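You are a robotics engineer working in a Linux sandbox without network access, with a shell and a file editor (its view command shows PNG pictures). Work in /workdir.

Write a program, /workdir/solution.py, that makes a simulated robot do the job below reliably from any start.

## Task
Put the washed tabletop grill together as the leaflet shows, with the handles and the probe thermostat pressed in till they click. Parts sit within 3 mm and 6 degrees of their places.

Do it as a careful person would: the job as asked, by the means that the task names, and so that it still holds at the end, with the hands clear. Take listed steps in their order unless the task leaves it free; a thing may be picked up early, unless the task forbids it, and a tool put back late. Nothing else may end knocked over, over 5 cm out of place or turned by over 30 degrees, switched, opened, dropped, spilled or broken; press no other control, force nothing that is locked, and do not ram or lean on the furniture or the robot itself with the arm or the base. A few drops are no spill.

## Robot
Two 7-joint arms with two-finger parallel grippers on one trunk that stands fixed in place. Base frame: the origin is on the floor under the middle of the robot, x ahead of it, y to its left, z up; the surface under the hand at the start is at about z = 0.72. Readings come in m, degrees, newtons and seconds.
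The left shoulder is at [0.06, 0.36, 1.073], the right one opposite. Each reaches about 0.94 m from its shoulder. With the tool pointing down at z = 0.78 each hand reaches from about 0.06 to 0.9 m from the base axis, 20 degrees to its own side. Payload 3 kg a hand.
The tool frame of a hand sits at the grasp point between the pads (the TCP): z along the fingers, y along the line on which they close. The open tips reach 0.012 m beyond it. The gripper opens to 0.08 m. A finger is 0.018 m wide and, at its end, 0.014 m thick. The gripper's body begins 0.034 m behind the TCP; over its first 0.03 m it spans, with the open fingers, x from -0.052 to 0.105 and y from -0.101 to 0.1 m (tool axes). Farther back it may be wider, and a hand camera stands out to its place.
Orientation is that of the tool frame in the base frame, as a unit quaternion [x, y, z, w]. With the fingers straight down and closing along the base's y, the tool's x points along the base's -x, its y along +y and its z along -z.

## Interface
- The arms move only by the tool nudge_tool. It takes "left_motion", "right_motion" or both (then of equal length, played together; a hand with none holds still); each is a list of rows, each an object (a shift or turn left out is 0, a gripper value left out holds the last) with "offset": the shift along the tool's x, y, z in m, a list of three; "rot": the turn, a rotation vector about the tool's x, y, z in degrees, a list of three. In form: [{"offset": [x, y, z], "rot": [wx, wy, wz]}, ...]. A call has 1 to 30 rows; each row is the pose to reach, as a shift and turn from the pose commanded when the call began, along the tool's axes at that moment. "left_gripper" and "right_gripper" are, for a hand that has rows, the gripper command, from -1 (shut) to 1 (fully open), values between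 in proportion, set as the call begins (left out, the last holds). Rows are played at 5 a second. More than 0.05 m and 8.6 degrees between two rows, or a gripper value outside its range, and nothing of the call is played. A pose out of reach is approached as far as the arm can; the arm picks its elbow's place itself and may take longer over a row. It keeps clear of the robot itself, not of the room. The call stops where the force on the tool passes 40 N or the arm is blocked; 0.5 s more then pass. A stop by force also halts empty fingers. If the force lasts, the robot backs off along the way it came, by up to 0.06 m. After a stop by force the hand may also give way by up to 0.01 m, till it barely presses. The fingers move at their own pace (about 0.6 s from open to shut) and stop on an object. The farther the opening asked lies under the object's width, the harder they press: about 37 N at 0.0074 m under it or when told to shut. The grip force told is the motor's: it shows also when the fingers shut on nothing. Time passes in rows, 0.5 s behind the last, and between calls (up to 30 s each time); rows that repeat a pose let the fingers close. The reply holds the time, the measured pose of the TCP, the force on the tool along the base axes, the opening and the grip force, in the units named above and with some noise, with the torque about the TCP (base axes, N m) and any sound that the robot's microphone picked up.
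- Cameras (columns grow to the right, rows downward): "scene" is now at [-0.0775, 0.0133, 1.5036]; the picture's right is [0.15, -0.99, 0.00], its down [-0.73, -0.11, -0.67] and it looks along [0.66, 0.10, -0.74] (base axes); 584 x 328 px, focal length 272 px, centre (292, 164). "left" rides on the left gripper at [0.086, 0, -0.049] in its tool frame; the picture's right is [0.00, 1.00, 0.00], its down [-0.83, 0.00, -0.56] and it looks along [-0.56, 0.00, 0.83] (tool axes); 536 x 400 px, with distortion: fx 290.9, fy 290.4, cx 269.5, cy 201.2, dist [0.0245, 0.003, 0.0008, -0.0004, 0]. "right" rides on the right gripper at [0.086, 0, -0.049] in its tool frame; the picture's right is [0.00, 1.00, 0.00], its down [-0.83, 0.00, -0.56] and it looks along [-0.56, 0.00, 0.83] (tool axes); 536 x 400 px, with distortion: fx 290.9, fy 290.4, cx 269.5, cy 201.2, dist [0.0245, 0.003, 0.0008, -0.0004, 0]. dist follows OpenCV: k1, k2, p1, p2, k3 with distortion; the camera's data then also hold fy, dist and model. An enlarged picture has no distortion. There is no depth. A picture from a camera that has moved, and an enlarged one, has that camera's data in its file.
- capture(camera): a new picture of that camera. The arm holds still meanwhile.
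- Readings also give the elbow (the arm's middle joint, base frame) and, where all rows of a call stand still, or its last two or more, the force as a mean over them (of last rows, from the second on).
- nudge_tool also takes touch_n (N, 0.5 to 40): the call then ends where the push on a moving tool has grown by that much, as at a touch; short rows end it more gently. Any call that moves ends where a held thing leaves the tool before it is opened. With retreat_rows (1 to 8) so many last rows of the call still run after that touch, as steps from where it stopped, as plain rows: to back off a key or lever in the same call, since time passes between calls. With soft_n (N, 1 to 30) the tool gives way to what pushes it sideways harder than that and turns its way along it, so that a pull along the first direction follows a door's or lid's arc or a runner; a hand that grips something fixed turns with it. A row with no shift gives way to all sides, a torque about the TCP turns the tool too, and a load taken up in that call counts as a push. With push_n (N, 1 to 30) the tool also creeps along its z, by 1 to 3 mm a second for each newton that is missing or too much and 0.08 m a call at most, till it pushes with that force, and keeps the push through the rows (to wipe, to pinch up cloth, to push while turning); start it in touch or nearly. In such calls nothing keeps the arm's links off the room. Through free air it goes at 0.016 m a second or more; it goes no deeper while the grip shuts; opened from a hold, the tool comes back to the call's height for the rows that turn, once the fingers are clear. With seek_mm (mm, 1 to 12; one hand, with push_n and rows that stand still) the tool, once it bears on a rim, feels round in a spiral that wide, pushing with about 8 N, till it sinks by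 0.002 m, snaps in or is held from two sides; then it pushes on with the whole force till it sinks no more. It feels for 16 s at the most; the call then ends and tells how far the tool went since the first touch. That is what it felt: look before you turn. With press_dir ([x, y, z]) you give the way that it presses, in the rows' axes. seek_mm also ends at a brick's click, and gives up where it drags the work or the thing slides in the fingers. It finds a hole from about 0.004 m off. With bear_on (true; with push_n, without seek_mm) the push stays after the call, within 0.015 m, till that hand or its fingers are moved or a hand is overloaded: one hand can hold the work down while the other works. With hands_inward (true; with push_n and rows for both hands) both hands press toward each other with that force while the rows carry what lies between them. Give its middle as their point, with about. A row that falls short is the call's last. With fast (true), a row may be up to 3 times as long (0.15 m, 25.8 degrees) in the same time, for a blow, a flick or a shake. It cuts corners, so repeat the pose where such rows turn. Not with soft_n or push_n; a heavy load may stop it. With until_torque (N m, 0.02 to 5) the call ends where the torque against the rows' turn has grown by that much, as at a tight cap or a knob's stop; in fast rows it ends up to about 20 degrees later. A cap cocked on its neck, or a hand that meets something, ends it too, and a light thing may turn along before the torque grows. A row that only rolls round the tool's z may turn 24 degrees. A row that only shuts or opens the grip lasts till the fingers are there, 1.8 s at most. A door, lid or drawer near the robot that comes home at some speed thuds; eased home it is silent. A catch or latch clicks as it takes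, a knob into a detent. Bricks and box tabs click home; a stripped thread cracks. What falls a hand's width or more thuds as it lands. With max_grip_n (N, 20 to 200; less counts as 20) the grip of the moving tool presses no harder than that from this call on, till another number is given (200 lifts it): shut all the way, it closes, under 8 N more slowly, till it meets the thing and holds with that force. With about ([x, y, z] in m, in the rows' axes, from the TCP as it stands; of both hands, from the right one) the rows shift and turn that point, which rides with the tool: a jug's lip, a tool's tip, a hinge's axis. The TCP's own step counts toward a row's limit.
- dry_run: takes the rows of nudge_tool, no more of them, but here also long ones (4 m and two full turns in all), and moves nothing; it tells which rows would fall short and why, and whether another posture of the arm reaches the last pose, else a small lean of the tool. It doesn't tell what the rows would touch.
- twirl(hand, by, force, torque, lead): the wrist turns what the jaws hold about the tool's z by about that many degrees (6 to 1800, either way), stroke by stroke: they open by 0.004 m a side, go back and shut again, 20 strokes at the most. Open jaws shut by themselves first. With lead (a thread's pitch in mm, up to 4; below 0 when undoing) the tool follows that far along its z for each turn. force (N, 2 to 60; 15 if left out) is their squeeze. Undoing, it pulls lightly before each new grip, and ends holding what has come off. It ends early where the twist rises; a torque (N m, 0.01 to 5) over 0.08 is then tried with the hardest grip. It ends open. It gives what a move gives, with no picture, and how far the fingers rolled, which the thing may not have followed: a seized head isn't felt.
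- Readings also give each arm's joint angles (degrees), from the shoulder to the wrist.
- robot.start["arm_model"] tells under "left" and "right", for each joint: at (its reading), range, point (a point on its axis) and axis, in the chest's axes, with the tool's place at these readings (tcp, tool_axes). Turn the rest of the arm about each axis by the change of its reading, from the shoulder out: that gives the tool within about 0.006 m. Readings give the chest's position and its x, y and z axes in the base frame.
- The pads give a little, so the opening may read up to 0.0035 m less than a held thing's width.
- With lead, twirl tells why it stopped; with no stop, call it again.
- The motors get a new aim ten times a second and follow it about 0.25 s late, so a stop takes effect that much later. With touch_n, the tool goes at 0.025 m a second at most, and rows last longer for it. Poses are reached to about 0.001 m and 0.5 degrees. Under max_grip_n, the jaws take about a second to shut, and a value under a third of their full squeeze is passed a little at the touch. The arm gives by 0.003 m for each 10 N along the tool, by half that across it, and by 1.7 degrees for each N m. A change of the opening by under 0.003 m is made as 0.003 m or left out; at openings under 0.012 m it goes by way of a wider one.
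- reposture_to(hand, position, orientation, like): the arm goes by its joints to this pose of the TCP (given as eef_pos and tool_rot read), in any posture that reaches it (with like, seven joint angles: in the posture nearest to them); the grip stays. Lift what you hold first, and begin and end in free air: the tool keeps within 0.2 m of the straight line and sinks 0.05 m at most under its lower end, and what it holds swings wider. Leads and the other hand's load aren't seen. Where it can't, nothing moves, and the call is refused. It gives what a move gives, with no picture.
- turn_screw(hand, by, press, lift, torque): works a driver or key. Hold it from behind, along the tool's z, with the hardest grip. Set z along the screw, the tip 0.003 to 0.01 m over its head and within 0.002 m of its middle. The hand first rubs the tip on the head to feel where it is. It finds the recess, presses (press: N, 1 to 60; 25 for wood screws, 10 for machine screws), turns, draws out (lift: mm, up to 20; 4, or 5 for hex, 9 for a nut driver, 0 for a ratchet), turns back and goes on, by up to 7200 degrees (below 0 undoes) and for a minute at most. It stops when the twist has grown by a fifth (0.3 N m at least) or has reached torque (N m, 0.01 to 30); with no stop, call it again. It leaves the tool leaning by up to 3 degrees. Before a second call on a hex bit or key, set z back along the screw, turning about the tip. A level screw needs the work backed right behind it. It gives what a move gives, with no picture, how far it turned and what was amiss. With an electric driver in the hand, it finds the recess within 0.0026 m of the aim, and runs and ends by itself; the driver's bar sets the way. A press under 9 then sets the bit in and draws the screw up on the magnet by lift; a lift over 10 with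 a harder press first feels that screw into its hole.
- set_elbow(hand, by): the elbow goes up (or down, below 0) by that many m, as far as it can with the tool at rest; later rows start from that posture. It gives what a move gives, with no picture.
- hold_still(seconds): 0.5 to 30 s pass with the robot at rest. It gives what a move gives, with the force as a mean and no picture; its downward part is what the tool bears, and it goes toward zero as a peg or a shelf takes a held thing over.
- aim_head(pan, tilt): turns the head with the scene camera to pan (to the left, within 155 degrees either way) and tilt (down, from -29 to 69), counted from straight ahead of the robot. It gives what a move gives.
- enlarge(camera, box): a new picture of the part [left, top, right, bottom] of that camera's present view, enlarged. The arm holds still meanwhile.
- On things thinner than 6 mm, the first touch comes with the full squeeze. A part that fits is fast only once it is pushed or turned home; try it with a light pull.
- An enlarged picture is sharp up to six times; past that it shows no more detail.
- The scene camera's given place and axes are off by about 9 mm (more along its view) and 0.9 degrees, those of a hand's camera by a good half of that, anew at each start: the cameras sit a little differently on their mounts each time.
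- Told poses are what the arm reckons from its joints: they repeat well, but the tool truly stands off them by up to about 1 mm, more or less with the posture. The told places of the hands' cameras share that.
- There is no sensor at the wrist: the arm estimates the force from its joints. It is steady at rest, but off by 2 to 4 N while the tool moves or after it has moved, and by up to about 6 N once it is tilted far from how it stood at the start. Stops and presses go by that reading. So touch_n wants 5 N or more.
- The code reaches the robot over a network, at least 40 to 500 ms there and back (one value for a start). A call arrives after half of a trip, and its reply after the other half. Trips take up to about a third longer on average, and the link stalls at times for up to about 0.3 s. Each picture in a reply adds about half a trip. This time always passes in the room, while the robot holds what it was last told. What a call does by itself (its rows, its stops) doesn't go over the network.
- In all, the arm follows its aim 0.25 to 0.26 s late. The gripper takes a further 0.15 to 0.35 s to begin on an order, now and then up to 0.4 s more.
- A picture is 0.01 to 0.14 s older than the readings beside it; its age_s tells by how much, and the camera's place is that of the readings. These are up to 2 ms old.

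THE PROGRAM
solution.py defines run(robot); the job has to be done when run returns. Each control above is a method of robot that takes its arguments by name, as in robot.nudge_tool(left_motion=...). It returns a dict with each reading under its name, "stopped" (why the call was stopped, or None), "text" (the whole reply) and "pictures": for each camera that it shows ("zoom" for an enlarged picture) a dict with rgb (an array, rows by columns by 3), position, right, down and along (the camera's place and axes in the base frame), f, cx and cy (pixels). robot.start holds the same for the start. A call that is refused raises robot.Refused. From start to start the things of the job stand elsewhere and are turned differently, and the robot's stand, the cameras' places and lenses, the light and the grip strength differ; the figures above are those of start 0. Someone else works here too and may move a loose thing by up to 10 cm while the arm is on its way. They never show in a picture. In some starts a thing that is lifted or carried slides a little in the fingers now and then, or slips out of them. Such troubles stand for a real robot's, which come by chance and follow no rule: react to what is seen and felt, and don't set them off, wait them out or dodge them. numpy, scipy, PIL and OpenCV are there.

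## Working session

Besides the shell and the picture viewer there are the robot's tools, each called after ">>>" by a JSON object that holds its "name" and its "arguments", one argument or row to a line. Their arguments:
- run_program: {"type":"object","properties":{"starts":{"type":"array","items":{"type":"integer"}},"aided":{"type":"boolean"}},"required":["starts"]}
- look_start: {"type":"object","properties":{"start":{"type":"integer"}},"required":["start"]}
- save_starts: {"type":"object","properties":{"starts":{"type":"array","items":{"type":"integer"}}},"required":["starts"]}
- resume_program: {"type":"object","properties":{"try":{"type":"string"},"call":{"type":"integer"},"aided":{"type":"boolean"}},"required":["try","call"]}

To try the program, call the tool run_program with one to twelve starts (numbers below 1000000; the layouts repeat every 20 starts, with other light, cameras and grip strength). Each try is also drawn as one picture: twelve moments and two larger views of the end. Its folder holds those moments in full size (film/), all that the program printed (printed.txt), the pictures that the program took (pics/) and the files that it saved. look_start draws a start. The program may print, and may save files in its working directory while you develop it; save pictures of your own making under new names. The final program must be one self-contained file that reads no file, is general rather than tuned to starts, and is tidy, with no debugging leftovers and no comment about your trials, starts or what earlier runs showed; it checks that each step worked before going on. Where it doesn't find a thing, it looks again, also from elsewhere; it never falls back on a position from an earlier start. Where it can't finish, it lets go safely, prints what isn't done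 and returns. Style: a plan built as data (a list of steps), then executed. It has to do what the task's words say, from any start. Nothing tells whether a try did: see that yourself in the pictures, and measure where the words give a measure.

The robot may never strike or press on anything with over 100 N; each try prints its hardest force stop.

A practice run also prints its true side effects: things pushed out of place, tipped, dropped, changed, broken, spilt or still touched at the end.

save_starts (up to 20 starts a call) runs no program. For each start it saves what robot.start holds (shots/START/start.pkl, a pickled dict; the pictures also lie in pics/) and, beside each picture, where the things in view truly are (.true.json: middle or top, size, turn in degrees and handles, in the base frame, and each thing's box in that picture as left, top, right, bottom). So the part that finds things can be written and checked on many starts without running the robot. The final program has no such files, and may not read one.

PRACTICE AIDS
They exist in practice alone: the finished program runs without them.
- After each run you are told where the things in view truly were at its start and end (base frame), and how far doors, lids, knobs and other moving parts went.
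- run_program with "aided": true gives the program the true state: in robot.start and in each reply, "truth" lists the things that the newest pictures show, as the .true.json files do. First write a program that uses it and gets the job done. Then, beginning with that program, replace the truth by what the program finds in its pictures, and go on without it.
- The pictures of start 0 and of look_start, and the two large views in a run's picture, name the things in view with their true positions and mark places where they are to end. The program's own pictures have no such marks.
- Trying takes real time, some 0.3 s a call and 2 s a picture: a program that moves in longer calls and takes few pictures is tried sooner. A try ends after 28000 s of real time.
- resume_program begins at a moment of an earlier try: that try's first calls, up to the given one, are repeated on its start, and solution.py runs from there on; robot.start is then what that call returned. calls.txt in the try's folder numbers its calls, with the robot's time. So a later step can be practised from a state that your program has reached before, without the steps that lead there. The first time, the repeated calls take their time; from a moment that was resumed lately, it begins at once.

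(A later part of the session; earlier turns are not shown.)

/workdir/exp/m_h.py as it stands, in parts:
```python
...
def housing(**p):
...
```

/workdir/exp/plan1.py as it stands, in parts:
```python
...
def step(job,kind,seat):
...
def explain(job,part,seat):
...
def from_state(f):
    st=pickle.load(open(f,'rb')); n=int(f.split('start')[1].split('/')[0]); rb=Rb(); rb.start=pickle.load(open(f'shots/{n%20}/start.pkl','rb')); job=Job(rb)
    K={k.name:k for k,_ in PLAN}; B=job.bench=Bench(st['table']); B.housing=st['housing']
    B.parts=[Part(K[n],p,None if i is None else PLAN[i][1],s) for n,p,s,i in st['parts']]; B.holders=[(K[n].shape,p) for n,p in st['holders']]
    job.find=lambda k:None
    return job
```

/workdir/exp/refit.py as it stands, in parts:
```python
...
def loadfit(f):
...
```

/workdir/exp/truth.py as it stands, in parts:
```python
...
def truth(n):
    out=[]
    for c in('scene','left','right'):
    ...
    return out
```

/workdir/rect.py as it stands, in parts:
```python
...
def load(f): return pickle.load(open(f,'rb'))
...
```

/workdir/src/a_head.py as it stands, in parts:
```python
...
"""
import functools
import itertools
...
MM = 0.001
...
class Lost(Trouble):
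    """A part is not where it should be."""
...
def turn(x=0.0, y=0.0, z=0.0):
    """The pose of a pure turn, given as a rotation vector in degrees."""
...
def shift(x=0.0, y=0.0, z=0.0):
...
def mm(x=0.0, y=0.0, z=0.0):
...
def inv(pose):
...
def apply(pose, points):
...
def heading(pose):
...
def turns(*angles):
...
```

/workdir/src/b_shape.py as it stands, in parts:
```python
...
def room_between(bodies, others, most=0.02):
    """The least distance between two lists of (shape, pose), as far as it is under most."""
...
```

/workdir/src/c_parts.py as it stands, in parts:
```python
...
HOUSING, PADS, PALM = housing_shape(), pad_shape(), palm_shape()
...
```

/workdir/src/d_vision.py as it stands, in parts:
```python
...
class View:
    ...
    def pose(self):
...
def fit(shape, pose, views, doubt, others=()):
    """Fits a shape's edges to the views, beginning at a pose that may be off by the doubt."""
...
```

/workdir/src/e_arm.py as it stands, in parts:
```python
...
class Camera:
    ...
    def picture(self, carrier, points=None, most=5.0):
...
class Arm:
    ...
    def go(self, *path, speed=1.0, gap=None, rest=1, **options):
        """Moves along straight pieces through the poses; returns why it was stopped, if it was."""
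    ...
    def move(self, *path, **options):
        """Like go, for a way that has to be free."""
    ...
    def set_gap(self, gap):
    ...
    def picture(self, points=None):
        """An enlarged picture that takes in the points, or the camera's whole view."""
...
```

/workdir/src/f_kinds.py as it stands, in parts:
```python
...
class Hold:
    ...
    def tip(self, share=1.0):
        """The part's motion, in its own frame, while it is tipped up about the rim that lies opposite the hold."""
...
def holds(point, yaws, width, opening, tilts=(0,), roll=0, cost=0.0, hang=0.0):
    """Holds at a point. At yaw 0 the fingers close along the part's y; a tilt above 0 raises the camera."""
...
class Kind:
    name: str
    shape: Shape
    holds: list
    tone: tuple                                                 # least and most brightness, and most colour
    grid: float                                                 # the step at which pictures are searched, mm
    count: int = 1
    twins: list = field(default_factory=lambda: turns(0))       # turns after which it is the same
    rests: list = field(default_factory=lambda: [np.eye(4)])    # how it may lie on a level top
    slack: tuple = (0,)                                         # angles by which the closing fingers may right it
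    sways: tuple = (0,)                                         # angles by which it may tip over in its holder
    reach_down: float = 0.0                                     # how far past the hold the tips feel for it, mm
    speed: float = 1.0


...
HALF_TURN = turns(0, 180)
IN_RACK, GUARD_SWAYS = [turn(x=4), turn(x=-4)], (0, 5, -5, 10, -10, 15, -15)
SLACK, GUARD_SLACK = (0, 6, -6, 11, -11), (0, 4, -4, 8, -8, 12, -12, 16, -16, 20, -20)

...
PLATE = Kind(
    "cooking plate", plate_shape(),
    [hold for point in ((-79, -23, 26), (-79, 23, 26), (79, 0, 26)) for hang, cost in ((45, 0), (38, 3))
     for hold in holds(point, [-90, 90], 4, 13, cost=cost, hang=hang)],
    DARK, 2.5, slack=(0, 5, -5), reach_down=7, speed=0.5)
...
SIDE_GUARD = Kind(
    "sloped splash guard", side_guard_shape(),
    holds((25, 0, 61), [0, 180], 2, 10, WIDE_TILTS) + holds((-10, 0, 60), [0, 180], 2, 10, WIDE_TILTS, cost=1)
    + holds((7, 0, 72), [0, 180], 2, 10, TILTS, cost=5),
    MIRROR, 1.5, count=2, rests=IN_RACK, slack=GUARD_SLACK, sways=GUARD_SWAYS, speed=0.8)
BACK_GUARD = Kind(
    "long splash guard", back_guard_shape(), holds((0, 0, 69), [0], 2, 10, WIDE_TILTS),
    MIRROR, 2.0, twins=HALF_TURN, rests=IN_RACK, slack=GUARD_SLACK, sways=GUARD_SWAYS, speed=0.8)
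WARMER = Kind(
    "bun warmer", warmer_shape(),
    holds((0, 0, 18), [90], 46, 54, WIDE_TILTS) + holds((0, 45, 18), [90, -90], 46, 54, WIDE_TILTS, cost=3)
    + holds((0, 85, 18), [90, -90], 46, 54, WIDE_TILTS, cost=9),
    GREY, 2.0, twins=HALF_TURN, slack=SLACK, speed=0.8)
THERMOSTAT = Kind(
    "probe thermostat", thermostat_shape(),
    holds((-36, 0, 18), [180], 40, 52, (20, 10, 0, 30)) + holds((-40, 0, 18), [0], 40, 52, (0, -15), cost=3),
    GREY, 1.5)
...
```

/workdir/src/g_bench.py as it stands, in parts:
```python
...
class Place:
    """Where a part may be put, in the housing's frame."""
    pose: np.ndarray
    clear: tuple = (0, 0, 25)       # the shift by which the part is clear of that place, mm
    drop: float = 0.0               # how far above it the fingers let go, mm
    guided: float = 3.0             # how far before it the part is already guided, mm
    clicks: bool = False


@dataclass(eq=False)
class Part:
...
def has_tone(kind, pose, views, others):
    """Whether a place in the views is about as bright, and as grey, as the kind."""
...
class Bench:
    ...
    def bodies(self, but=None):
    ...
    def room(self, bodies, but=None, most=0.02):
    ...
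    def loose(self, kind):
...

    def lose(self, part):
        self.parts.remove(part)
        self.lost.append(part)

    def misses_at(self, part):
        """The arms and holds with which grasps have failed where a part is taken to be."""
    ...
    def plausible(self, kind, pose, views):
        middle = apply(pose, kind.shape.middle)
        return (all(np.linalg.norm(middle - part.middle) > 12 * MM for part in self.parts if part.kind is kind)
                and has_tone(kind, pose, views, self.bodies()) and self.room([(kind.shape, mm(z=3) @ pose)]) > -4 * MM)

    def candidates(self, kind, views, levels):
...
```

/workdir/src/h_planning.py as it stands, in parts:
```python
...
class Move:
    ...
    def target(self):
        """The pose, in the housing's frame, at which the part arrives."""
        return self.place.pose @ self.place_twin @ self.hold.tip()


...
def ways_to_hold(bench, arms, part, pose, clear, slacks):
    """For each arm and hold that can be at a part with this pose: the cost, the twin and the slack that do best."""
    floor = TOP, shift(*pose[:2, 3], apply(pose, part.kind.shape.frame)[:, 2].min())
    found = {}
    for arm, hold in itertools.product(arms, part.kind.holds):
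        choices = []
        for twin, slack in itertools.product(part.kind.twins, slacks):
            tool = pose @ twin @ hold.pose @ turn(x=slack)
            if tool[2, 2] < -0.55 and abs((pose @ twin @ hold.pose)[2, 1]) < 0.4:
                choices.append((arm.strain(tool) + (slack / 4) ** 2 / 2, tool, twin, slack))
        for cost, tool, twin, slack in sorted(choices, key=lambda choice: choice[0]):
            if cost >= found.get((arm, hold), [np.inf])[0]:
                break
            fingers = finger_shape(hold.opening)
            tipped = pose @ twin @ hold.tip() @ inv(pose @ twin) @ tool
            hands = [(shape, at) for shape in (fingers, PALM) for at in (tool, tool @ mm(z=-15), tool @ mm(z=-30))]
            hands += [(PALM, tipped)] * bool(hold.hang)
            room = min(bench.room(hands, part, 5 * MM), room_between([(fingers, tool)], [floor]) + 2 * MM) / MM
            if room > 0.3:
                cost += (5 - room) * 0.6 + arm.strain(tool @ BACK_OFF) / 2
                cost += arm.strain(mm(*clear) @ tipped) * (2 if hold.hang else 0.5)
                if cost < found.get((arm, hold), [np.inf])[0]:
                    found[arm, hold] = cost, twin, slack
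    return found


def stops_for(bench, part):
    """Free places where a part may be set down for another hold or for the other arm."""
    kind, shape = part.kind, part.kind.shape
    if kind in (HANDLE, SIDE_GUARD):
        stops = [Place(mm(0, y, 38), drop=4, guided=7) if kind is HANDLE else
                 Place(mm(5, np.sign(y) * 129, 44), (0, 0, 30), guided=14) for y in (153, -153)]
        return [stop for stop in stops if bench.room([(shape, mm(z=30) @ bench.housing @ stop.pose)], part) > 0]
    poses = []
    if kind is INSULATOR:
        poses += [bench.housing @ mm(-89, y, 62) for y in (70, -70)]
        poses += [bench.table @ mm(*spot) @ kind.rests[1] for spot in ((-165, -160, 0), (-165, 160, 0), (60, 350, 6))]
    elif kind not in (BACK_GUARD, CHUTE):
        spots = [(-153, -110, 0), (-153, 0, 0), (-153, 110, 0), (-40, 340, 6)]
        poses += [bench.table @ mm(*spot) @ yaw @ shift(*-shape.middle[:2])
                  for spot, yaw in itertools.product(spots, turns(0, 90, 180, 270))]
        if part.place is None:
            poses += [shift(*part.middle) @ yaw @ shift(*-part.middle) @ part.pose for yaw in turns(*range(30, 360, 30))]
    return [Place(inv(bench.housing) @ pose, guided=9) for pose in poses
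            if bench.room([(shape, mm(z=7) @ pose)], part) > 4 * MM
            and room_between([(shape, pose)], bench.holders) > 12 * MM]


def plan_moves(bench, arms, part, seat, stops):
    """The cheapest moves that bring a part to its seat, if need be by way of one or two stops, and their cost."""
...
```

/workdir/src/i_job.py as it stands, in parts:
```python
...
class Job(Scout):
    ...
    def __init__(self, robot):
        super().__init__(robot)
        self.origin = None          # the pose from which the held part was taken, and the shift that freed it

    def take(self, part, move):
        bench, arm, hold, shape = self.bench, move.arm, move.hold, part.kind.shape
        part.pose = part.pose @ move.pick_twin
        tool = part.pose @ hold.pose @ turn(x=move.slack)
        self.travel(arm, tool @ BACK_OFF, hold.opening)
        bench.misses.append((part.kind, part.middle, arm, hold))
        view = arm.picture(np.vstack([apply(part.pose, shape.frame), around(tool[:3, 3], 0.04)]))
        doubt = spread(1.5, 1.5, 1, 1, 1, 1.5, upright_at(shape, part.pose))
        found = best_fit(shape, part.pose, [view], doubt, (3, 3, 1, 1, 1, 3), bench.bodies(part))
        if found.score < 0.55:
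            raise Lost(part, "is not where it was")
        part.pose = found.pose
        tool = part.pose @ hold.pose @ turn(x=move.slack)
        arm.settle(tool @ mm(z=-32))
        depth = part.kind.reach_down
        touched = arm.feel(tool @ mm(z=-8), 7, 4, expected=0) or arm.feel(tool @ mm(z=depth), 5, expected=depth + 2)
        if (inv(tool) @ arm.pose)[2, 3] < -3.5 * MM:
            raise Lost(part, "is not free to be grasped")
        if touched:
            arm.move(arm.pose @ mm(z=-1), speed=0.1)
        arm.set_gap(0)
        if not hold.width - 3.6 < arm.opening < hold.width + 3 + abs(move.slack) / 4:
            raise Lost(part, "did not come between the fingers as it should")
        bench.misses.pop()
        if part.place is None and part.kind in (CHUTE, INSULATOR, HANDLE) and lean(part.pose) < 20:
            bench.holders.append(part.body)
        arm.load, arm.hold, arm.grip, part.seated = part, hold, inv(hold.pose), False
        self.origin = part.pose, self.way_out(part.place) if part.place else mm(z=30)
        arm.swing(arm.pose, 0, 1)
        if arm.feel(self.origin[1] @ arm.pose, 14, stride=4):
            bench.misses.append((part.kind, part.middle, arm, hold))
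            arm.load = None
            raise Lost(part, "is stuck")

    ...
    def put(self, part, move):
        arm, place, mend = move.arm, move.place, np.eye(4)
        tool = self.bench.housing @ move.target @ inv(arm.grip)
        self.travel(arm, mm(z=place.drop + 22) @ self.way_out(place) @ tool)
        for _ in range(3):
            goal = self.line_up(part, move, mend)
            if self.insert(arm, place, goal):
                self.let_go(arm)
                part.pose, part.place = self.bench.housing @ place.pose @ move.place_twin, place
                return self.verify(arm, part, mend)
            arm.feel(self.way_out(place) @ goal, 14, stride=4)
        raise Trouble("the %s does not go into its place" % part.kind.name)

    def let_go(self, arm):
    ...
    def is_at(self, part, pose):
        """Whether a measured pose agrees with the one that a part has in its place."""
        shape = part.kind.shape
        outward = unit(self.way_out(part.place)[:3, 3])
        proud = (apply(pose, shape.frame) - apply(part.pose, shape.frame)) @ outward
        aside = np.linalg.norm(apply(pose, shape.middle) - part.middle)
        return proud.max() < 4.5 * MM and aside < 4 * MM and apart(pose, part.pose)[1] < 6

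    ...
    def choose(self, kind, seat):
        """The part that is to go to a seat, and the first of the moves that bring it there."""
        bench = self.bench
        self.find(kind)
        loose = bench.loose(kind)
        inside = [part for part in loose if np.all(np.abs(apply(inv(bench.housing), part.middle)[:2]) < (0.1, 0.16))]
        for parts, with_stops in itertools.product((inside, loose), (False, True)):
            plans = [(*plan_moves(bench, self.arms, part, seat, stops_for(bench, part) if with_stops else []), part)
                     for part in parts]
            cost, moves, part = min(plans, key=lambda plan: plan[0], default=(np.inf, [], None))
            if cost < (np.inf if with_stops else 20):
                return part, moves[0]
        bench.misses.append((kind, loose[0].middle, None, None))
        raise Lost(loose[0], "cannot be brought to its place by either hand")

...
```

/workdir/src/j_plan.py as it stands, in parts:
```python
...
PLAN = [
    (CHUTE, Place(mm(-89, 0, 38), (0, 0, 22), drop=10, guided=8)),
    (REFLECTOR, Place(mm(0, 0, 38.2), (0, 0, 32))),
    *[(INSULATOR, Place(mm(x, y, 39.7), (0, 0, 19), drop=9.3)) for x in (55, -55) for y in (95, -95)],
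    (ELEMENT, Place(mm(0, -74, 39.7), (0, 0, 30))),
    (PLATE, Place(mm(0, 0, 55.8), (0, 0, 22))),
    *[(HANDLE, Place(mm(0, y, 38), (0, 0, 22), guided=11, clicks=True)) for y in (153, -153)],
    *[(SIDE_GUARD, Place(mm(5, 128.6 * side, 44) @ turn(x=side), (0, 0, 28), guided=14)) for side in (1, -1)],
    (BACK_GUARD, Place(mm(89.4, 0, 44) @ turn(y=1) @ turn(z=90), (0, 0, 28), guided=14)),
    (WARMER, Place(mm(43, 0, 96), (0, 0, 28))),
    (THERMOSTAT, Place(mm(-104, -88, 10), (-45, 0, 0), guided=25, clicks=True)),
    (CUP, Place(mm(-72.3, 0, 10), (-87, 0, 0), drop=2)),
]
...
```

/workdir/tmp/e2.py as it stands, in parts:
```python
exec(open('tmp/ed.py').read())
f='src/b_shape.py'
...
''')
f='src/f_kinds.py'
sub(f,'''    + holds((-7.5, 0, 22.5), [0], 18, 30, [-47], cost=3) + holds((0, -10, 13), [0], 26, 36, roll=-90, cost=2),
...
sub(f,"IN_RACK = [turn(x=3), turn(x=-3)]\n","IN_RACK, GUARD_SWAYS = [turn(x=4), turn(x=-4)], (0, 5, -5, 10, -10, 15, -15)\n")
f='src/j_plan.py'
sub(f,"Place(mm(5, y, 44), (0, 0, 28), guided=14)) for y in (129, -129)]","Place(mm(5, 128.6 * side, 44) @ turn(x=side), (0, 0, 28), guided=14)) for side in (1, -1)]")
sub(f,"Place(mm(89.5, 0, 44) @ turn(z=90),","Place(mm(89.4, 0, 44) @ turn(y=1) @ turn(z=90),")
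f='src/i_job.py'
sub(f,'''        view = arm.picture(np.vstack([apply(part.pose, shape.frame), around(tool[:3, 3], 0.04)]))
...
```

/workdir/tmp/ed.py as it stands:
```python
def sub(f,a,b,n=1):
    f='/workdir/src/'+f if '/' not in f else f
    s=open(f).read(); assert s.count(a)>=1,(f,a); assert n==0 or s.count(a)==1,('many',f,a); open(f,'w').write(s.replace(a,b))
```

```bash
cd /workdir; cat src/d_vision.py | sed -n 1,200p
```

```text
# --------------------------------------------------------------------------------------------------------- vision

class View:
    """A picture without distortion. Its camera's told pose is mended by the shared array mount."""

    def __init__(self, picture, mount=None, blockers=()):
        self.rgb = np.ascontiguousarray(picture["rgb"])
        self.smooth = cv2.GaussianBlur(self.rgb.astype(np.float32), (0, 0), 0.7)
        self.focal = picture["f"]
        self.centre = np.array([picture["cx"], picture["cy"]]) - 0.5
        self.size = np.array(self.rgb.shape[1::-1])
        u, _, v = np.linalg.svd(np.c_[picture["right"], picture["down"], picture["along"]])
        self.told = shift(*picture["position"])
        self.told[:3, :3] = u @ v
        self.mount = np.eye(4) if mount is None else mount
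        self.blockers = list(blockers)
        self.usual = float(np.median(self.smooth[::3, ::3].max(2)))
        grain = cv2.Sobel(self.smooth, cv2.CV_32F, 1, 0, scale=1 / 8)
        self.grain = max(float(np.percentile(np.linalg.norm(grain[::3, ::3], axis=2), 30)), 0.3)

    @property
    def pose(self):
        return self.told @ self.mount

    def project(self, points):
        local = apply(inv(self.pose), points)
        return self.focal * local[..., :2] / np.maximum(local[..., 2:], 1e-3) + self.centre

    def shows(self, points, border=4, others=()):
        """Which points lie in the picture and are hidden by nothing that is known."""
        pixels = self.project(points)
        seen = np.all((pixels > border) & (pixels < self.size - 1 - border), -1)
        for shape, pose in self.blockers + list(others):
            back = inv(pose)
            seen[seen] = ~shape.hides(apply(back, self.pose[:3, 3]), apply(back, points[seen]), 0.4 * MM)
        return seen

    def sample(self, pixels, image=None):
        pixels = pixels.astype(np.float32)
        image = self.smooth if image is None else image
        return cv2.remap(image, pixels[..., 0], pixels[..., 1], cv2.INTER_LINEAR, borderMode=cv2.BORDER_REPLICATE)

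    def colours(self, points):
        return self.sample(self.project(np.reshape(points, (1, -1, 3))))[0]

    def ground(self, pixels, height):
        """Where the rays through the pixels meet a level plane."""
        pixels = np.atleast_2d(pixels)
        rays = np.c_[(pixels - self.centre) / self.focal, np.ones(len(pixels))] @ self.pose[:3, :3].T
        return self.pose[:3, 3] + rays * ((height - self.pose[2, 3]) / np.minimum(rays[:, 2:], -0.05))


class Edges:
    """The edges of a shape that a view should show, and the picture's contrast across each of them.

    Offsets are counted in pixels, or in steps of FINEST where the pixels are finer than the shapes are exact.
    """
    STEP, FINEST = 0.5, 0.4 * MM

    def __init__(self, view, shape, pose, reach, others=()):
        to_camera = inv(view.pose) @ pose
        eye = inv(to_camera)[:3, 3]
        points, tangents, bright, marks = shape.outline(eye, pose[2, :3])
        seen = np.linalg.norm(np.cross(unit(points - eye), tangents), axis=1) > 0.25
        seen[seen] = view.shows(apply(pose, points[seen]), others=others)
        seen[seen] = ~shape.hides(eye, points[seen], -0.12 * MM)
        self.index, self.count = np.flatnonzero(seen), int(seen.sum())
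        points, tangents, bright, self.marks = points[seen], tangents[seen], bright[seen], marks[seen]
        self.pixels = view.project(apply(pose, points))
        along = unit(view.project(apply(pose, points + tangents * 1e-4)) - self.pixels)
        self.normals = along[:, ::-1] * (-1, 1)
        local = apply(to_camera, points)
        coarse = np.maximum(self.FINEST * view.focal / local[:, 2:], 1)
        pull = np.c_[self.normals, -np.sum(self.normals * local[:, :2], 1) / local[:, 2]]
        pull *= view.focal / local[:, 2:] / coarse
        self.by_camera = -np.c_[pull, np.cross(local, pull)]
        pull = pull @ to_camera[:3, :3]
        self.by_pose = np.c_[pull, np.cross(points, pull)]
        self.polarity = np.sign(np.round(np.sum(pull * bright, 1), 6))
        self.floor = 1.2 * view.grain + 0.8
        self.offsets = np.arange(-int(reach / self.STEP) - 1, int(reach / self.STEP) + 2) * self.STEP
        self.contrast = np.zeros((self.count, len(self.offsets)))
        if self.count:
            across = np.r_[self.offsets - self.STEP, self.offsets[-2:] + self.STEP]
            line = self.pixels[:, None] + across[:, None] * (coarse * self.normals)[:, None]
            colour = sum(view.sample(line + k * (coarse * along)[:, None]) for k in (-1.5, 0, 1.5)) / 3
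            change = (colour[:, 2:] - colour[:, :-2]) / (2 * self.STEP)
            self.contrast = np.linalg.norm(change, axis=2)
            self.contrast[change.sum(2) * self.polarity[:, None] < 0] = 0

    def response(self):
        return self.contrast ** 2 / (self.contrast ** 2 + (2.5 * self.floor) ** 2)

    def nearest(self, width):
        """For each edge point the offset of the best edge near it, in pixels, and how clear that edge is."""
        c = self.contrast
        peaks = (c[:, 1:-1] >= c[:, :-2]) & (c[:, 1:-1] > c[:, 2:]) & (c[:, 1:-1] > self.floor)
        merit = peaks * np.sqrt(c[:, 1:-1]) * np.exp(-0.5 * (self.offsets[1:-1] / width) ** 2)
        rows, best = np.arange(self.count), merit.argmax(1) + 1
        left, top, right = (c[rows, best + k] for k in (-1, 0, 1))
        part = np.clip(0.5 * (left - right) / np.minimum(left - 2 * top + right, -1e-6), -0.5, 0.5)
        return self.offsets[best] + part * self.STEP, peaks.any(1) * self.response()[rows, best]

    def weigh(self, width):
        """Offsets, and weights for them that fade where an edge lies farther off than width."""
        offsets, clear = self.nearest(width)
        return offsets, clear / (1 + (2 * offsets / width) ** 2) ** 2


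@dataclass
class Fit:
    pose: np.ndarray
    score: float
    count: int


def coarse_fit(shape, pose, views, doubt, others):
    """The pose within the doubt at which the edges meet the most contrast."""
    rng = np.random.default_rng(0)
    probes = [Edges(view, shape, pose, 0, others) for view in views]
    reaches = [min(2.5 * np.percentile(np.linalg.norm(e.by_pose @ doubt, axis=1), 90) + 3, 70) if e.count else 0
               for e in probes]
    if max(reaches) < 5:
        return pose
    found = [Edges(view, shape, pose, max(reaches), others) for view in views]
    response = np.vstack([e.response() for e in found])
    slopes = np.vstack([e.by_pose for e in found]) @ doubt / Edges.STEP
    keep = np.linspace(0, len(response) - 1, min(len(response), 400)).astype(int)
    response, slopes = response[keep], slopes[keep]
    response -= gaussian_filter1d(response, 12, axis=1, mode="nearest") * 0.7
    middle, rows = response.shape[1] // 2, np.arange(len(response))
    steps = np.vstack([np.zeros(6), rng.normal(size=(3000, 6)) * 1.1])
    for blur, scatter in zip(np.geomspace(max(max(reaches) / 8, 1.2), 1.2, 5), np.geomspace(0.4, 0.04, 5)):
        blurred = gaussian_filter1d(response, blur, axis=1, mode="nearest")
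        at = np.clip(np.rint(steps @ slopes.T).astype(int) + middle, 0, 2 * middle)
        merit = blurred[rows, at].mean(1) * (1 - 0.004 * np.sum(steps ** 2, 1))
        best = steps[np.argsort(-merit)[:25]]
        steps = np.vstack([best, np.repeat(best, 40, 0) + rng.normal(size=(1000, 6)) * scatter])
    return pose @ as_pose(doubt @ best[0])


def fit(shape, pose, views, doubt, others=()):
    """Fits a shape's edges to the views, beginning at a pose that may be off by the doubt."""
    start, trust = pose, np.linalg.inv(doubt @ doubt.T)
    pose = coarse_fit(shape, pose, views, doubt, others)
    for width in (3.0, 2.0, 1.5, 1.2, 1.0, 1.0):
        matrix, vector = trust.copy(), -trust @ as_step(inv(start) @ pose)
        hits, marks = [], []
        for view in views:
            edges = Edges(view, shape, pose, 2 * width + 0.5, others)
            offsets, weights = edges.weigh(width)
            weights *= min(1, 100 / max(edges.count, 1))
            matrix += edges.by_pose.T @ (edges.by_pose * weights[:, None])
            vector += edges.by_pose.T @ (weights * offsets)
            hits.append(edges.nearest(width)[1] * np.exp(-(offsets / 1.3) ** 4))
            marks.append(edges.marks > 0)
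        pose = pose @ as_pose(np.linalg.solve(matrix, vector))
    hits, marks = np.concatenate(hits), np.concatenate(marks)
    weights = 1 + marks * 0.3 * len(hits) / max(marks.sum(), 8)
    return Fit(pose, hits @ weights / max(weights.sum(), 30), len(hits))


def edge_maps(view, centre, half, step):
    """For the picture laid flat on a level grid: how well edges answer in 24 directions, by their sign or not."""
    axis = (np.arange(4 * half + 2) - 2 * half - 0.5) * step / 2
    pixels = view.project(np.stack([*np.meshgrid(axis, axis), np.zeros((len(axis),) * 2)], -1) + centre)
    inside = np.all((pixels > 2) & (pixels < view.size - 3), -1)
    pitch = step / 2 * view.focal / np.linalg.norm(view.pose[:3, 3] - centre)
    flat = view.sample(pixels, cv2.GaussianBlur(view.smooth, (0, 0), max(0.4 * pitch, 0.3)))
    dx, dy = (cv2.Sobel(flat, cv2.CV_32F, k, 1 - k, scale=1 / 8 / pitch) for k in (1, 0))
    dx, dy, power, *double = (cv2.resize(inside * image.sum(2), None, fx=0.5, fy=0.5, interpolation=cv2.INTER_AREA)
                              for image in (dx, dy, dx * dx + dy * dy, dx * dx - dy * dy, 2 * dx * dy))
    double = double / (power + (1.5 + 1.5 * view.grain) ** 2)

    @functools.cache
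    def answer(signed, sector):
        angle = sector * np.pi / 12
        edge = np.maximum(double[0] * np.cos(2 * angle) + double[1] * np.sin(2 * angle), 0).astype(np.float32)
        if signed:
            edge *= dx * np.cos(angle) + dy * np.sin(angle) > 0
        return cv2.GaussianBlur(edge, (0, 0), 0.8) - 0.7 * cv2.blur(edge, (13, 13))
    return answer


def search(view, shape, rest, centre, radius, grid, sweep=360.0, keep=5):
    """Candidates for a shape's pose, found by sliding the edges that show from above over the picture laid flat.

    rest is the shape's pose on its support. It is turned about the upright through the sweep, in degrees, and moved
    within the radius round the centre; grid is the step in millimetres.
    """
    points, tangents, bright, _ = shape.outline(apply(inv(rest), Z), rest[2, :3])
    eyes = [apply(inv(rest), (x, y, 1)) for x, y in itertools.product((0.2, -0.2), repeat=2)]
    used = sum(shape.hides(eye, points, -0.12 * MM) for eye in eyes) <= 1
    points, tangents, bright = apply(rest, points), tangents @ rest[:3, :3].T, bright @ rest[:3, :3].T
    used = np.flatnonzero(used & (abs(tangents[:, 2]) < 0.7))
    used = used[np.linspace(0, len(used) - 1, min(len(used), 130)).astype(int)]
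    points, tangents, bright = points[used], tangents[used], bright[used]
    signed = np.linalg.norm(bright[:, :2], axis=1) > 0.3
    facing = np.where(signed, np.arctan2(bright[:, 1], bright[:, 0]), np.arctan2(tangents[:, 0], -tangents[:, 1]))
    sides = np.where(abs(tangents[:, 0]) > abs(tangents[:, 1]), points[:, 1] > 0, 2 + (points[:, 0] > 0))
```

```bash
cd /workdir; cat > tmp/t1.py <<'E'
from exp.refit import *
from multiprocessing import Pool
import re
def one(f):
    d=loadfit(f)
    if d['doubt'][0,0]>2.5e-3 and 'take' in f: pass
    r=fit(d['shape'],d['pose'],d['views'],d['doubt'],d['others'])
    nm=pickle.load(open(f,'rb'))['shape']
    return nm,f,r.score,np.linalg.norm(apply(r.pose,d['shape'].middle)-apply(d['pose'],d['shape'].middle))*1000,np.linalg.norm(d['doubt'][:3],axis=1).max()*1000
if __name__=='__main__':
  for w in('take','verify'):
    fs=sorted(glob.glob('runs/012_*/f*_%s_*.pkl'%w)); R={}
    out=Pool(2).map(one,fs)
    lo={}
    for nm,f,s,d,db in out: lo[nm]=min(lo.get(nm,99),db)
    for nm,f,s,d,db in out:
        if db<lo[nm]*1.5: R.setdefault(nm,[]).append((s,d))
    for nm,v in R.items():
        v=np.array(v); print(w,nm,len(v),'score',np.sort(v[:,0])[:6].round(2),'med %.2f'%np.median(v[:,0]),'d',np.sort(v[:,1])[-5:].round(1) if w=='verify' else '')
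E
OMP_NUM_THREADS=1 ./py tmp/t1.py; cat > tmp/t2.py <<'E'
from exp.truth import *
for n in range(20):
    T=truth(n); h=[t for t in T if t['name']=='grill housing'][0]['centre']
    print(n,'hx %.3f'%h[0],sorted([(round((t['centre'][0]-h[0])*1000),round((t['centre'][1]-h[1])*1000),t['name'][0],t['yaw']) for t in T if 'guard' in t['name'] and 'rack' not in t['name']]))
E
./py tmp/t2.py
```

```text
take grease chute 12 score [0.18 0.59 0.88 0.88 0.9  0.9 ] med 0.90 d 
take heat reflector 12 score [0.85 0.87 0.88 0.88 0.89 0.89] med 0.89 d 
take insulator 46 score [0.   0.21 0.54 0.75 0.77 0.84] med 0.98 d 
take heating element 10 score [0.83 0.84 0.84 0.85 0.85 0.9 ] med 0.87 d 
take cooking plate 33 score [0.68 0.82 0.82 0.83 0.83 0.83] med 0.88 d 
take carrying handle 11 score [0.9  0.92 0.93 0.94 0.94 0.94] med 0.94 d 
take sloped splash guard 12 score [0.58 0.62 0.78 0.88 0.88 0.93] med 0.93 d 
take long splash guard 7 score [0.4  0.51 0.58 0.76 0.92 0.95] med 0.76 d 
take bun warmer 4 score [0.7  0.85 0.92 0.95] med 0.89 d 
take probe thermostat 3 score [0.1  0.83 0.94] med 0.83 d 
take grease cup 2 score [0.91 0.98] med 0.95 d 
verify grease chute 11 score [0.87 0.88 0.88 0.91 0.92 0.92] med 0.92 d [1.1 1.1 1.1 1.2 1.3]
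verify heat reflector 11 score [0.79 0.82 0.83 0.86 0.87 0.89] med 0.89 d [1.2 1.3 1.3 1.4 1.6]
verify insulator 41 score [0.32 0.55 0.85 0.86 0.86 0.91] med 0.94 d [1.  1.1 1.1 1.1 1.2]
verify heating element 9 score [0.88 0.88 0.89 0.9  0.9  0.9 ] med 0.90 d [0.9 1.1 1.4 1.4 1.5]
verify cooking plate 5 score [0.84 0.85 0.87 0.89 0.91] med 0.87 d [0.6 0.8 1.  1.3 1.8]
verify carrying handle 10 score [0.65 0.71 0.72 0.74 0.75 0.77] med 0.76 d [1.2 1.5 1.7 1.7 1.8]
verify sloped splash guard 10 score [0.56 0.86 0.86 0.87 0.88 0.88] med 0.88 d [1.2 2.1 2.2 2.3 3.8]
verify long splash guard 5 score [0.88 0.88 0.9  0.92 0.93] med 0.90 d [0.8 1.3 2.8 2.9 4.6]
verify bun warmer 4 score [0.85 0.87 0.89 0.9 ] med 0.88 d [0.8 1.2 1.5 1.8]
verify probe thermostat 2 score [0.55 0.92] med 0.73 d [0.7 1.7]
verify grease cup 2 score [0.23 0.29] med 0.26 d [0.3 0.5]
0 hx 0.615 [(137, 9, 's', -96.0), (162, 7, 's', -96.0), (187, 4, 'l', -96.0)]
1 hx 0.615 [(127, -26, 's', -91.0), (152, -27, 's', -91.0), (177, -27, 'l', -91.0)]
2 hx 0.665 [(140, -20, 's', -96.0), (165, -22, 's', -96.0), (190, -25, 'l', -96.0)]
3 hx 0.615 [(142, -31, 's', -94.0), (167, -32, 's', -94.0), (192, -34, 'l', -94.0)]
4 hx 0.565 [(151, -37, 's', -91.0), (176, -37, 's', -91.0), (201, -38, 'l', -91.0)]
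5 hx 0.515 [(133, 1, 's', -89.0), (158, 2, 's', -89.0), (183, 3, 'l', -89.0)]
6 hx 0.565 [(150, 15, 's', -91.0), (175, 14, 's', -91.0), (200, 14, 'l', -91.0)]
7 hx 0.565 [(149, -1, 's', -93.0), (174, -2, 's', -93.0), (199, -4, 'l', -93.0)]
8 hx 0.565 [(140, 35, 's', -84.0), (165, 37, 's', -84.0), (190, 40, 'l', -84.0)]
9 hx 0.565 [(143, -29, 's', -97.0), (168, -32, 's', -97.0), (193, -35, 'l', -97.0)]
10 hx 0.665 [(146, -46, 's', -90.0), (171, -46, 's', -90.0), (196, -46, 'l', -90.0)]
11 hx 0.665 [(146, -49, 's', -96.0), (171, -51, 's', -96.0), (196, -54, 'l', -96.0)]
12 hx 0.615 [(143, 23, 's', -95.0), (168, 21, 's', -95.0), (193, 18, 'l', -95.0)]
13 hx 0.515 [(145, 17, 's', -89.0), (170, 17, 's', -89.0), (195, 18, 'l', -89.0)]
14 hx 0.665 [(148, 7, 's', -90.0), (173, 7, 's', -90.0), (198, 7, 'l', -90.0)]
15 hx 0.665 [(138, 41, 's', -88.0), (163, 41, 's', -88.0), (188, 42, 'l', -88.0)]
16 hx 0.665 [(146, -8, 's', -88.0), (171, -7, 's', -88.0), (196, -7, 'l', -88.0)]
17 hx 0.515 [(149, -45, 's', -94.0), (174, -46, 's', -94.0), (199, -48, 'l', -94.0)]
18 hx 0.565 [(132, -40, 's', -93.0), (157, -41, 's', -93.0), (182, -43, 'l', -93.0)]
19 hx 0.665 [(151, 16, 's', -89.0), (176, 17, 's', -89.0), (201, 17, 'l', -89.0)]
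```

```bash
cd /workdir; cat > tmp/e1.py <<'E'
exec(open('tmp/ed.py').read())
f='src/f_kinds.py'
sub(f,"    sways: tuple = (0,)                                         # angles by which it may tip over in its holder\n",
      "    sway: float = 0.0                                           # how far it is free to lean in its slot\n")
sub(f,"""IN_RACK, GUARD_SWAYS = [turn(x=4), turn(x=-4)], (0, 5, -5, 10, -10, 15, -15)
SLACK, GUARD_SLACK = (0, 6, -6, 11, -11), (0, 4, -4, 8, -8, 12, -12, 16, -16, 20, -20)""",
"""IN_RACK = [turn(x=angle) for angle in (4, -4, 9, -9)]
SLACK, GUARD_SLACK = (0, 6, -6, 11, -11), tuple(range(-28, 29, 4))""")
s=open(f).read().replace('sways=GUARD_SWAYS','sway=9'); open(f,'w').write(s)
f='src/g_bench.py'
sub(f,"""    clicks: bool = False
""","""    clicks: bool = False
    within: float = 4.0             # how far from it the part may be seen, mm; less where the part is not held to it
    bias: tuple = (0, 0, 0)         # the shift that lays the part against a wall there, mm
""")
sub(f,"""        middle = apply(pose, kind.shape.middle)
        return (all(np.linalg.norm(middle - part.middle) > 12 * MM for part in self.parts if part.kind is kind)
                and has_tone(kind, pose, views, self.bodies()) and self.room([(kind.shape, mm(z=3) @ pose)]) > -4 * MM)
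""","""        \"\"\"Whether a part may be at a pose: one not yet known, of the right tone, with room and with a support.\"\"\"
        shape, middle = kind.shape, apply(pose, kind.shape.middle)
        low = apply(pose, shape.frame)[:, 2].min() < self.table[2, 3] + 25 * MM
        return (all(np.linalg.norm(middle - part.middle) > 12 * MM for part in self.parts if part.kind is kind)
                and has_tone(kind, pose, views, self.bodies()) and self.room([(shape, mm(z=3) @ pose)]) > -4 * MM
                and (low or room_between([(shape, mm(z=-6) @ pose)], self.bodies()) < 2 * MM))
""")
sub(f,"""    def lose(self, part):""","""    def neighbours(self, part, distance):
        \"\"\"The loose parts that stand within a distance of a part.\"\"\"
        return [other for other in self.parts if other is not part and not other.seated
                and room_between([part.body], [other.body], distance) < distance]

    def is_urgent(self, part):
        \"\"\"Whether a part lies in the housing, or stands between two others that may lean over on it.\"\"\"
        inside = np.all(np.abs(apply(inv(self.housing), part.middle)[:2]) < (0.1, 0.16))
        return inside or bool(part.kind.sway) and len(self.neighbours(part, 0.032)) > 1

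    def lose(self, part):""")
f='src/h_planning.py'
sub(f,"        return self.place.pose @ self.place_twin @ self.hold.tip()","        return mm(*self.place.bias) @ self.place.pose @ self.place_twin @ self.hold.tip()")
f='src/j_plan.py'
sub(f,"""    (PLATE, Place(mm(0, 0, 55.8), (0, 0, 22))),""","""    (PLATE, Place(mm(0, 0, 55.8), (0, 0, 22), within=2.4)),""")
sub(f,"""    *[(SIDE_GUARD, Place(mm(5, 128.6 * side, 44) @ turn(x=side), (0, 0, 28), guided=14)) for side in (1, -1)],
    (BACK_GUARD, Place(mm(89.4, 0, 44) @ turn(y=1) @ turn(z=90), (0, 0, 28), guided=14)),
    (WARMER, Place(mm(43, 0, 96), (0, 0, 28))),""",
"""    *[(SIDE_GUARD, Place(mm(5, 129 * side, 44), (0, 0, 28), guided=11, within=2.2, bias=(0, -1.3 * side, 0)))
      for side in (1, -1)],
    (BACK_GUARD, Place(mm(89, 0, 44) @ turn(z=90), (0, 0, 28), guided=11, within=2.2, bias=(1.3, 0, 0))),
    (WARMER, Place(mm(43, 0, 96), (0, 0, 28), within=2.4)),""")
sub(f,"(-87, 0, 0), drop=2))","(-87, 0, 0), drop=2, within=2.4))")
f='src/i_job.py'
sub(f,"""        self.origin = None          # the pose from which the held part was taken, and the shift that freed it
""","""        self.origin = None          # the pose from which the held part was taken, and the shift that freed it
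        self.placings = []          # each place at which a part has been let go
""")
sub(f,"""        bench.misses.append((part.kind, part.middle, arm, hold))
        view = arm.picture(np.vstack""","""        enough = 0.55 if bench.misses_at(part) else 0.72
        bench.misses.append((part.kind, part.middle, arm, hold))
        view = arm.picture(np.vstack""")
sub(f,"""        if found.score < 0.55:
            raise Lost(part, "is not where it was")""","""        if found.score < enough:
            raise Lost(part, "is not where it was")""")
sub(f,"""        arm.set_gap(0)
        if not hold.width - 3.6 < arm.opening""","""        if part.kind.sway and move.slack:
            most = np.radians(part.kind.sway)
            angle = np.clip((tool @ inv(hold.pose))[2, 1], -most, most) - part.pose[2, 1]
            arm.go(shift(*-part.pose[:3, 1] * angle * (hold.pose[2, 3] - 15 * MM)) @ arm.pose, speed=0.05)
        arm.set_gap(0)
        if not max(hold.width - 3.6, 0.7) < arm.opening""")
sub(f,"""        self.origin = part.pose, self.way_out""","""        self.origin = arm.pose @ arm.grip, self.way_out""")
sub(f,"""                self.let_go(arm)
                part.pose, part.place""","""                self.let_go(arm)
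                self.placings.append(place)
                part.pose, part.place""")
sub(f,"""        return proud.max() < 4.5 * MM and aside < 4 * MM and""","""        within = min(part.place.within + 0.5 * (self.placings.count(part.place) - 1), 4)
        return proud.max() < 4.5 * MM and aside < within * MM and""")
sub(f,"""        inside = [part for part in loose if np.all(np.abs(apply(inv(bench.housing), part.middle)[:2]) < (0.1, 0.16))]
        for parts, with_stops in itertools.product((inside, loose), (False, True)):""","""        for parts, with_stops in itertools.product((list(filter(bench.is_urgent, loose)), loose), (False, True)):""")
E
python3 tmp/e1.py; cat tmp/b2.py; sed -n 60,80p exp/plan1.py; grep -n "def room_between" -A22 src/b_shape.py; grep -n "SURROUNDINGS\|^TOP" -B1 -A8 src/c_parts.py | tail -40
```

```text
from exp.plan1 import *
for n in(5,17):
    job=from_state(f'runs/012_start{n}/state13.pkl'); p=job.bench.loose(WARMER)[0]; explain(job,p,PLAN[13][1]); print(len(stops_for(job.bench,p)),step(job,*PLAN[13]))
job=from_state('runs/012_start7/state14.pkl'); p=job.bench.loose(THERMOSTAT)[0]; p.pose=pickle.load(open('runs/012_start7/f187_examine_thermostat.pkl','rb'))['found']
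explain(job,p,PLAN[14][1]); print(len(stops_for(job.bench,p)),step(job,*PLAN[14]))
    K={k.name:k for k,_ in PLAN}; B=job.bench=Bench(st['table']); B.housing=st['housing']
    B.parts=[Part(K[n],p,None if i is None else PLAN[i][1],s) for n,p,s,i in st['parts']]; B.holders=[(K[n].shape,p) for n,p in st['holders']]
    job.find=lambda k:None
    return job
139:def room_between(bodies, others, most=0.02):
140-    """The least distance between two lists of (shape, pose), as far as it is under most."""
141-    for (a, pose_a), (b, pose_b) in itertools.product(bodies, others):
142-        if np.linalg.norm(apply(pose_a, a.middle) - apply(pose_b, b.middle)) < (a.size + b.size) / 2 + most:
143-            relative = inv(pose_a) @ pose_b
144-            most = min(most, a.distance(apply(relative, b.frame), max(most, 0)),
145-                       b.distance(apply(inv(relative), a.frame), max(most, 0)))
146-    return most
147-
148-
215-HOUSING, PADS, PALM = housing_shape(), pad_shape(), palm_shape()
216:SURROUNDINGS, TOP = surroundings_shape(), top_shape()
217-
218-
```

```bash
cd /workdir; cat > tmp/e1.py <<'E'
exec(open('tmp/ed.py').read())
f='src/h_planning.py'
sub(f,"""            hands += [(PALM, tipped)] * bool(hold.hang)
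""","""            hands += [(PALM, tipped)] * bool(hold.hang)
            hands += [(fingers, mm(*clear) @ tool), (part.kind.shape, mm(*clear) @ pose)] * (clear[2] == 0)
""")
sub(f,"""        spots = [(-153, -110, 0), (-153, 0, 0), (-153, 110, 0), (-40, 340, 6)]
""","""        spots = [(-153, y, 0) for y in (-110, 0, 110)] + [(-40, 340, 6), (-60, -330, 4), (90, -330, 4), (0, -480, 4)]
""")
sub(f,"""            poses += [shift(*part.middle) @ yaw @ shift(*-part.middle) @ part.pose for yaw in turns(*range(30, 360, 30))]
""","""            here = shift(*part.middle)
            poses += [here @ yaw @ inv(here) @ part.pose for yaw in turns(*range(30, 360, 30))]
""")
open(f,'a').write('''def plan_room(bench, arms, part, seat, other):
    """The move that takes another part out of the way between a part and its seat, or None if none helps."""
    def helps(pose):
        trial = copy.copy(bench)
        trial.parts = [each for each in bench.parts if each is not other] + [Part(other.kind, pose)]
        return plan_moves(trial, arms, part, seat, stops_for(trial, part))[0] < np.inf

    if not helps(shift(z=1.0) @ other.pose):
        return None
    plans = sorted((plan_moves(bench, arms, other, stop, []) for stop in stops_for(bench, other)), key=lambda p: p[0])
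    moves = [moves[0] for _, moves in plans if moves]
    return next((move for move in moves if helps(bench.housing @ move.place.pose)), None)


''')
sub('src/a_head.py',"import functools","import copy\nimport functools")
f='src/i_job.py'
sub(f,"""        \"\"\"The part that is to go to a seat, and the first of the moves that bring it there.\"\"\"""",
"""        \"\"\"The next move by which a part of the kind gets to a seat, and the part that is moved in it.\"\"\"""")
sub(f,"""        bench.misses.append((kind, loose[0].middle, None, None))
""","""        for other in bench.neighbours(loose[0], 0.2)[:3] if bench.misses_at(loose[0]) else []:
            move = plan_room(bench, self.arms, loose[0], seat, other)
            if move:
                return other, move
        bench.misses.append((kind, loose[0].middle, None, None))
""")
f='src/g_bench.py'
sub(f,"""        \"\"\"The loose parts that stand within a distance of a part.\"\"\"
        return [other for other in self.parts if other is not part and not other.seated
                and room_between([part.body], [other.body], distance) < distance]
""","""        \"\"\"The loose parts that stand within a distance of a part, the nearest first.\"\"\"
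        rooms = {other: room_between([part.body], [other.body], distance)
                 for other in self.parts if other is not part and not other.seated}
        return sorted((other for other in rooms if rooms[other] < distance), key=rooms.get)
""")
E
python3 tmp/e1.py; sed -n 118,138p src/b_shape.py; cat > tmp/b3.py <<'E'
from exp.plan1 import *
job=from_state('runs/012_start7/state14.pkl'); p=job.bench.loose(THERMOSTAT)[0]; p.pose=pickle.load(open('runs/012_start7/f187_examine_thermostat.pkl','rb'))['found']
explain(job,p,PLAN[14][1])
for i in range(5):
    t=time.time()
    try:
        q,m=job.choose(*PLAN[14]); print(q.kind.name,m.arm.name,q.kind.holds.index(m.hold),m.place.pose[:3,3]*1000,heading(m.place.pose),time.time()-t); q.pose=job.bench.housing@m.place.pose@m.place_twin
        if m.place is PLAN[14][1]: q.seated=True; break
    except Trouble as e: print(e,time.time()-t)
print(step(job,*PLAN[15]))
E
OMP_NUM_THREADS=1 ./py tmp/b3.py
```

```text
    def bounds(self):
        return np.array([self.frame.min(0), self.frame.max(0)])

    def middle(self):
        return self.bounds.mean(0)

    def size(self):
        return np.linalg.norm(self.bounds[1] - self.bounds[0])

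    def beside(self, points):
        """Whether all the points lie beyond one side of the shape's bounds."""
        return np.any(points.min(0) > self.bounds[1] + MM) or np.any(points.max(0) < self.bounds[0] - MM)

    def distance(self, points, most):
        """How far the nearest of the points, given in the shape's frame, is from the solids; below zero within."""
        points = points[np.all((points > self.bounds[0] - most) & (points < self.bounds[1] + most), 1)]
        return (self.planes[..., :3] @ points.T - self.planes[..., 3:]).max(1).min(initial=most)


== probe thermostat [ -46.36 -270.97    4.92] -2.1800931237581844
   pick r  0:inf,-3f/e cup 1:2,-2f/e cup 2:0,-2f/e cup 3:inf,-3f/e cup 4:0,-2f/e cup 5:3,-3f/e cup
   pick l  0:0,-3f/e cup 1:0,-2f/e cup 2:0,-2f/e cup 3:0,-3f/e cup 4:0,-2f/e cup 5:0,-3f/e cup
   place r  0:0,14 1:0,4 2:0,6 3:0,17 4:0,9 5:0,18
   place l  0:inf,14 1:2,4 2:0,6 3:inf,17 4:0,9 5:3,18
the probe thermostat cannot be brought to its place by either hand 1.887500286102295
grease cup left 0 [-38.75 341.     6.08] 89.92051539967721 4.240945100784302
probe thermostat right 2 [-104.  -88.   10.] 0.0 0.19699692726135254
l3
```

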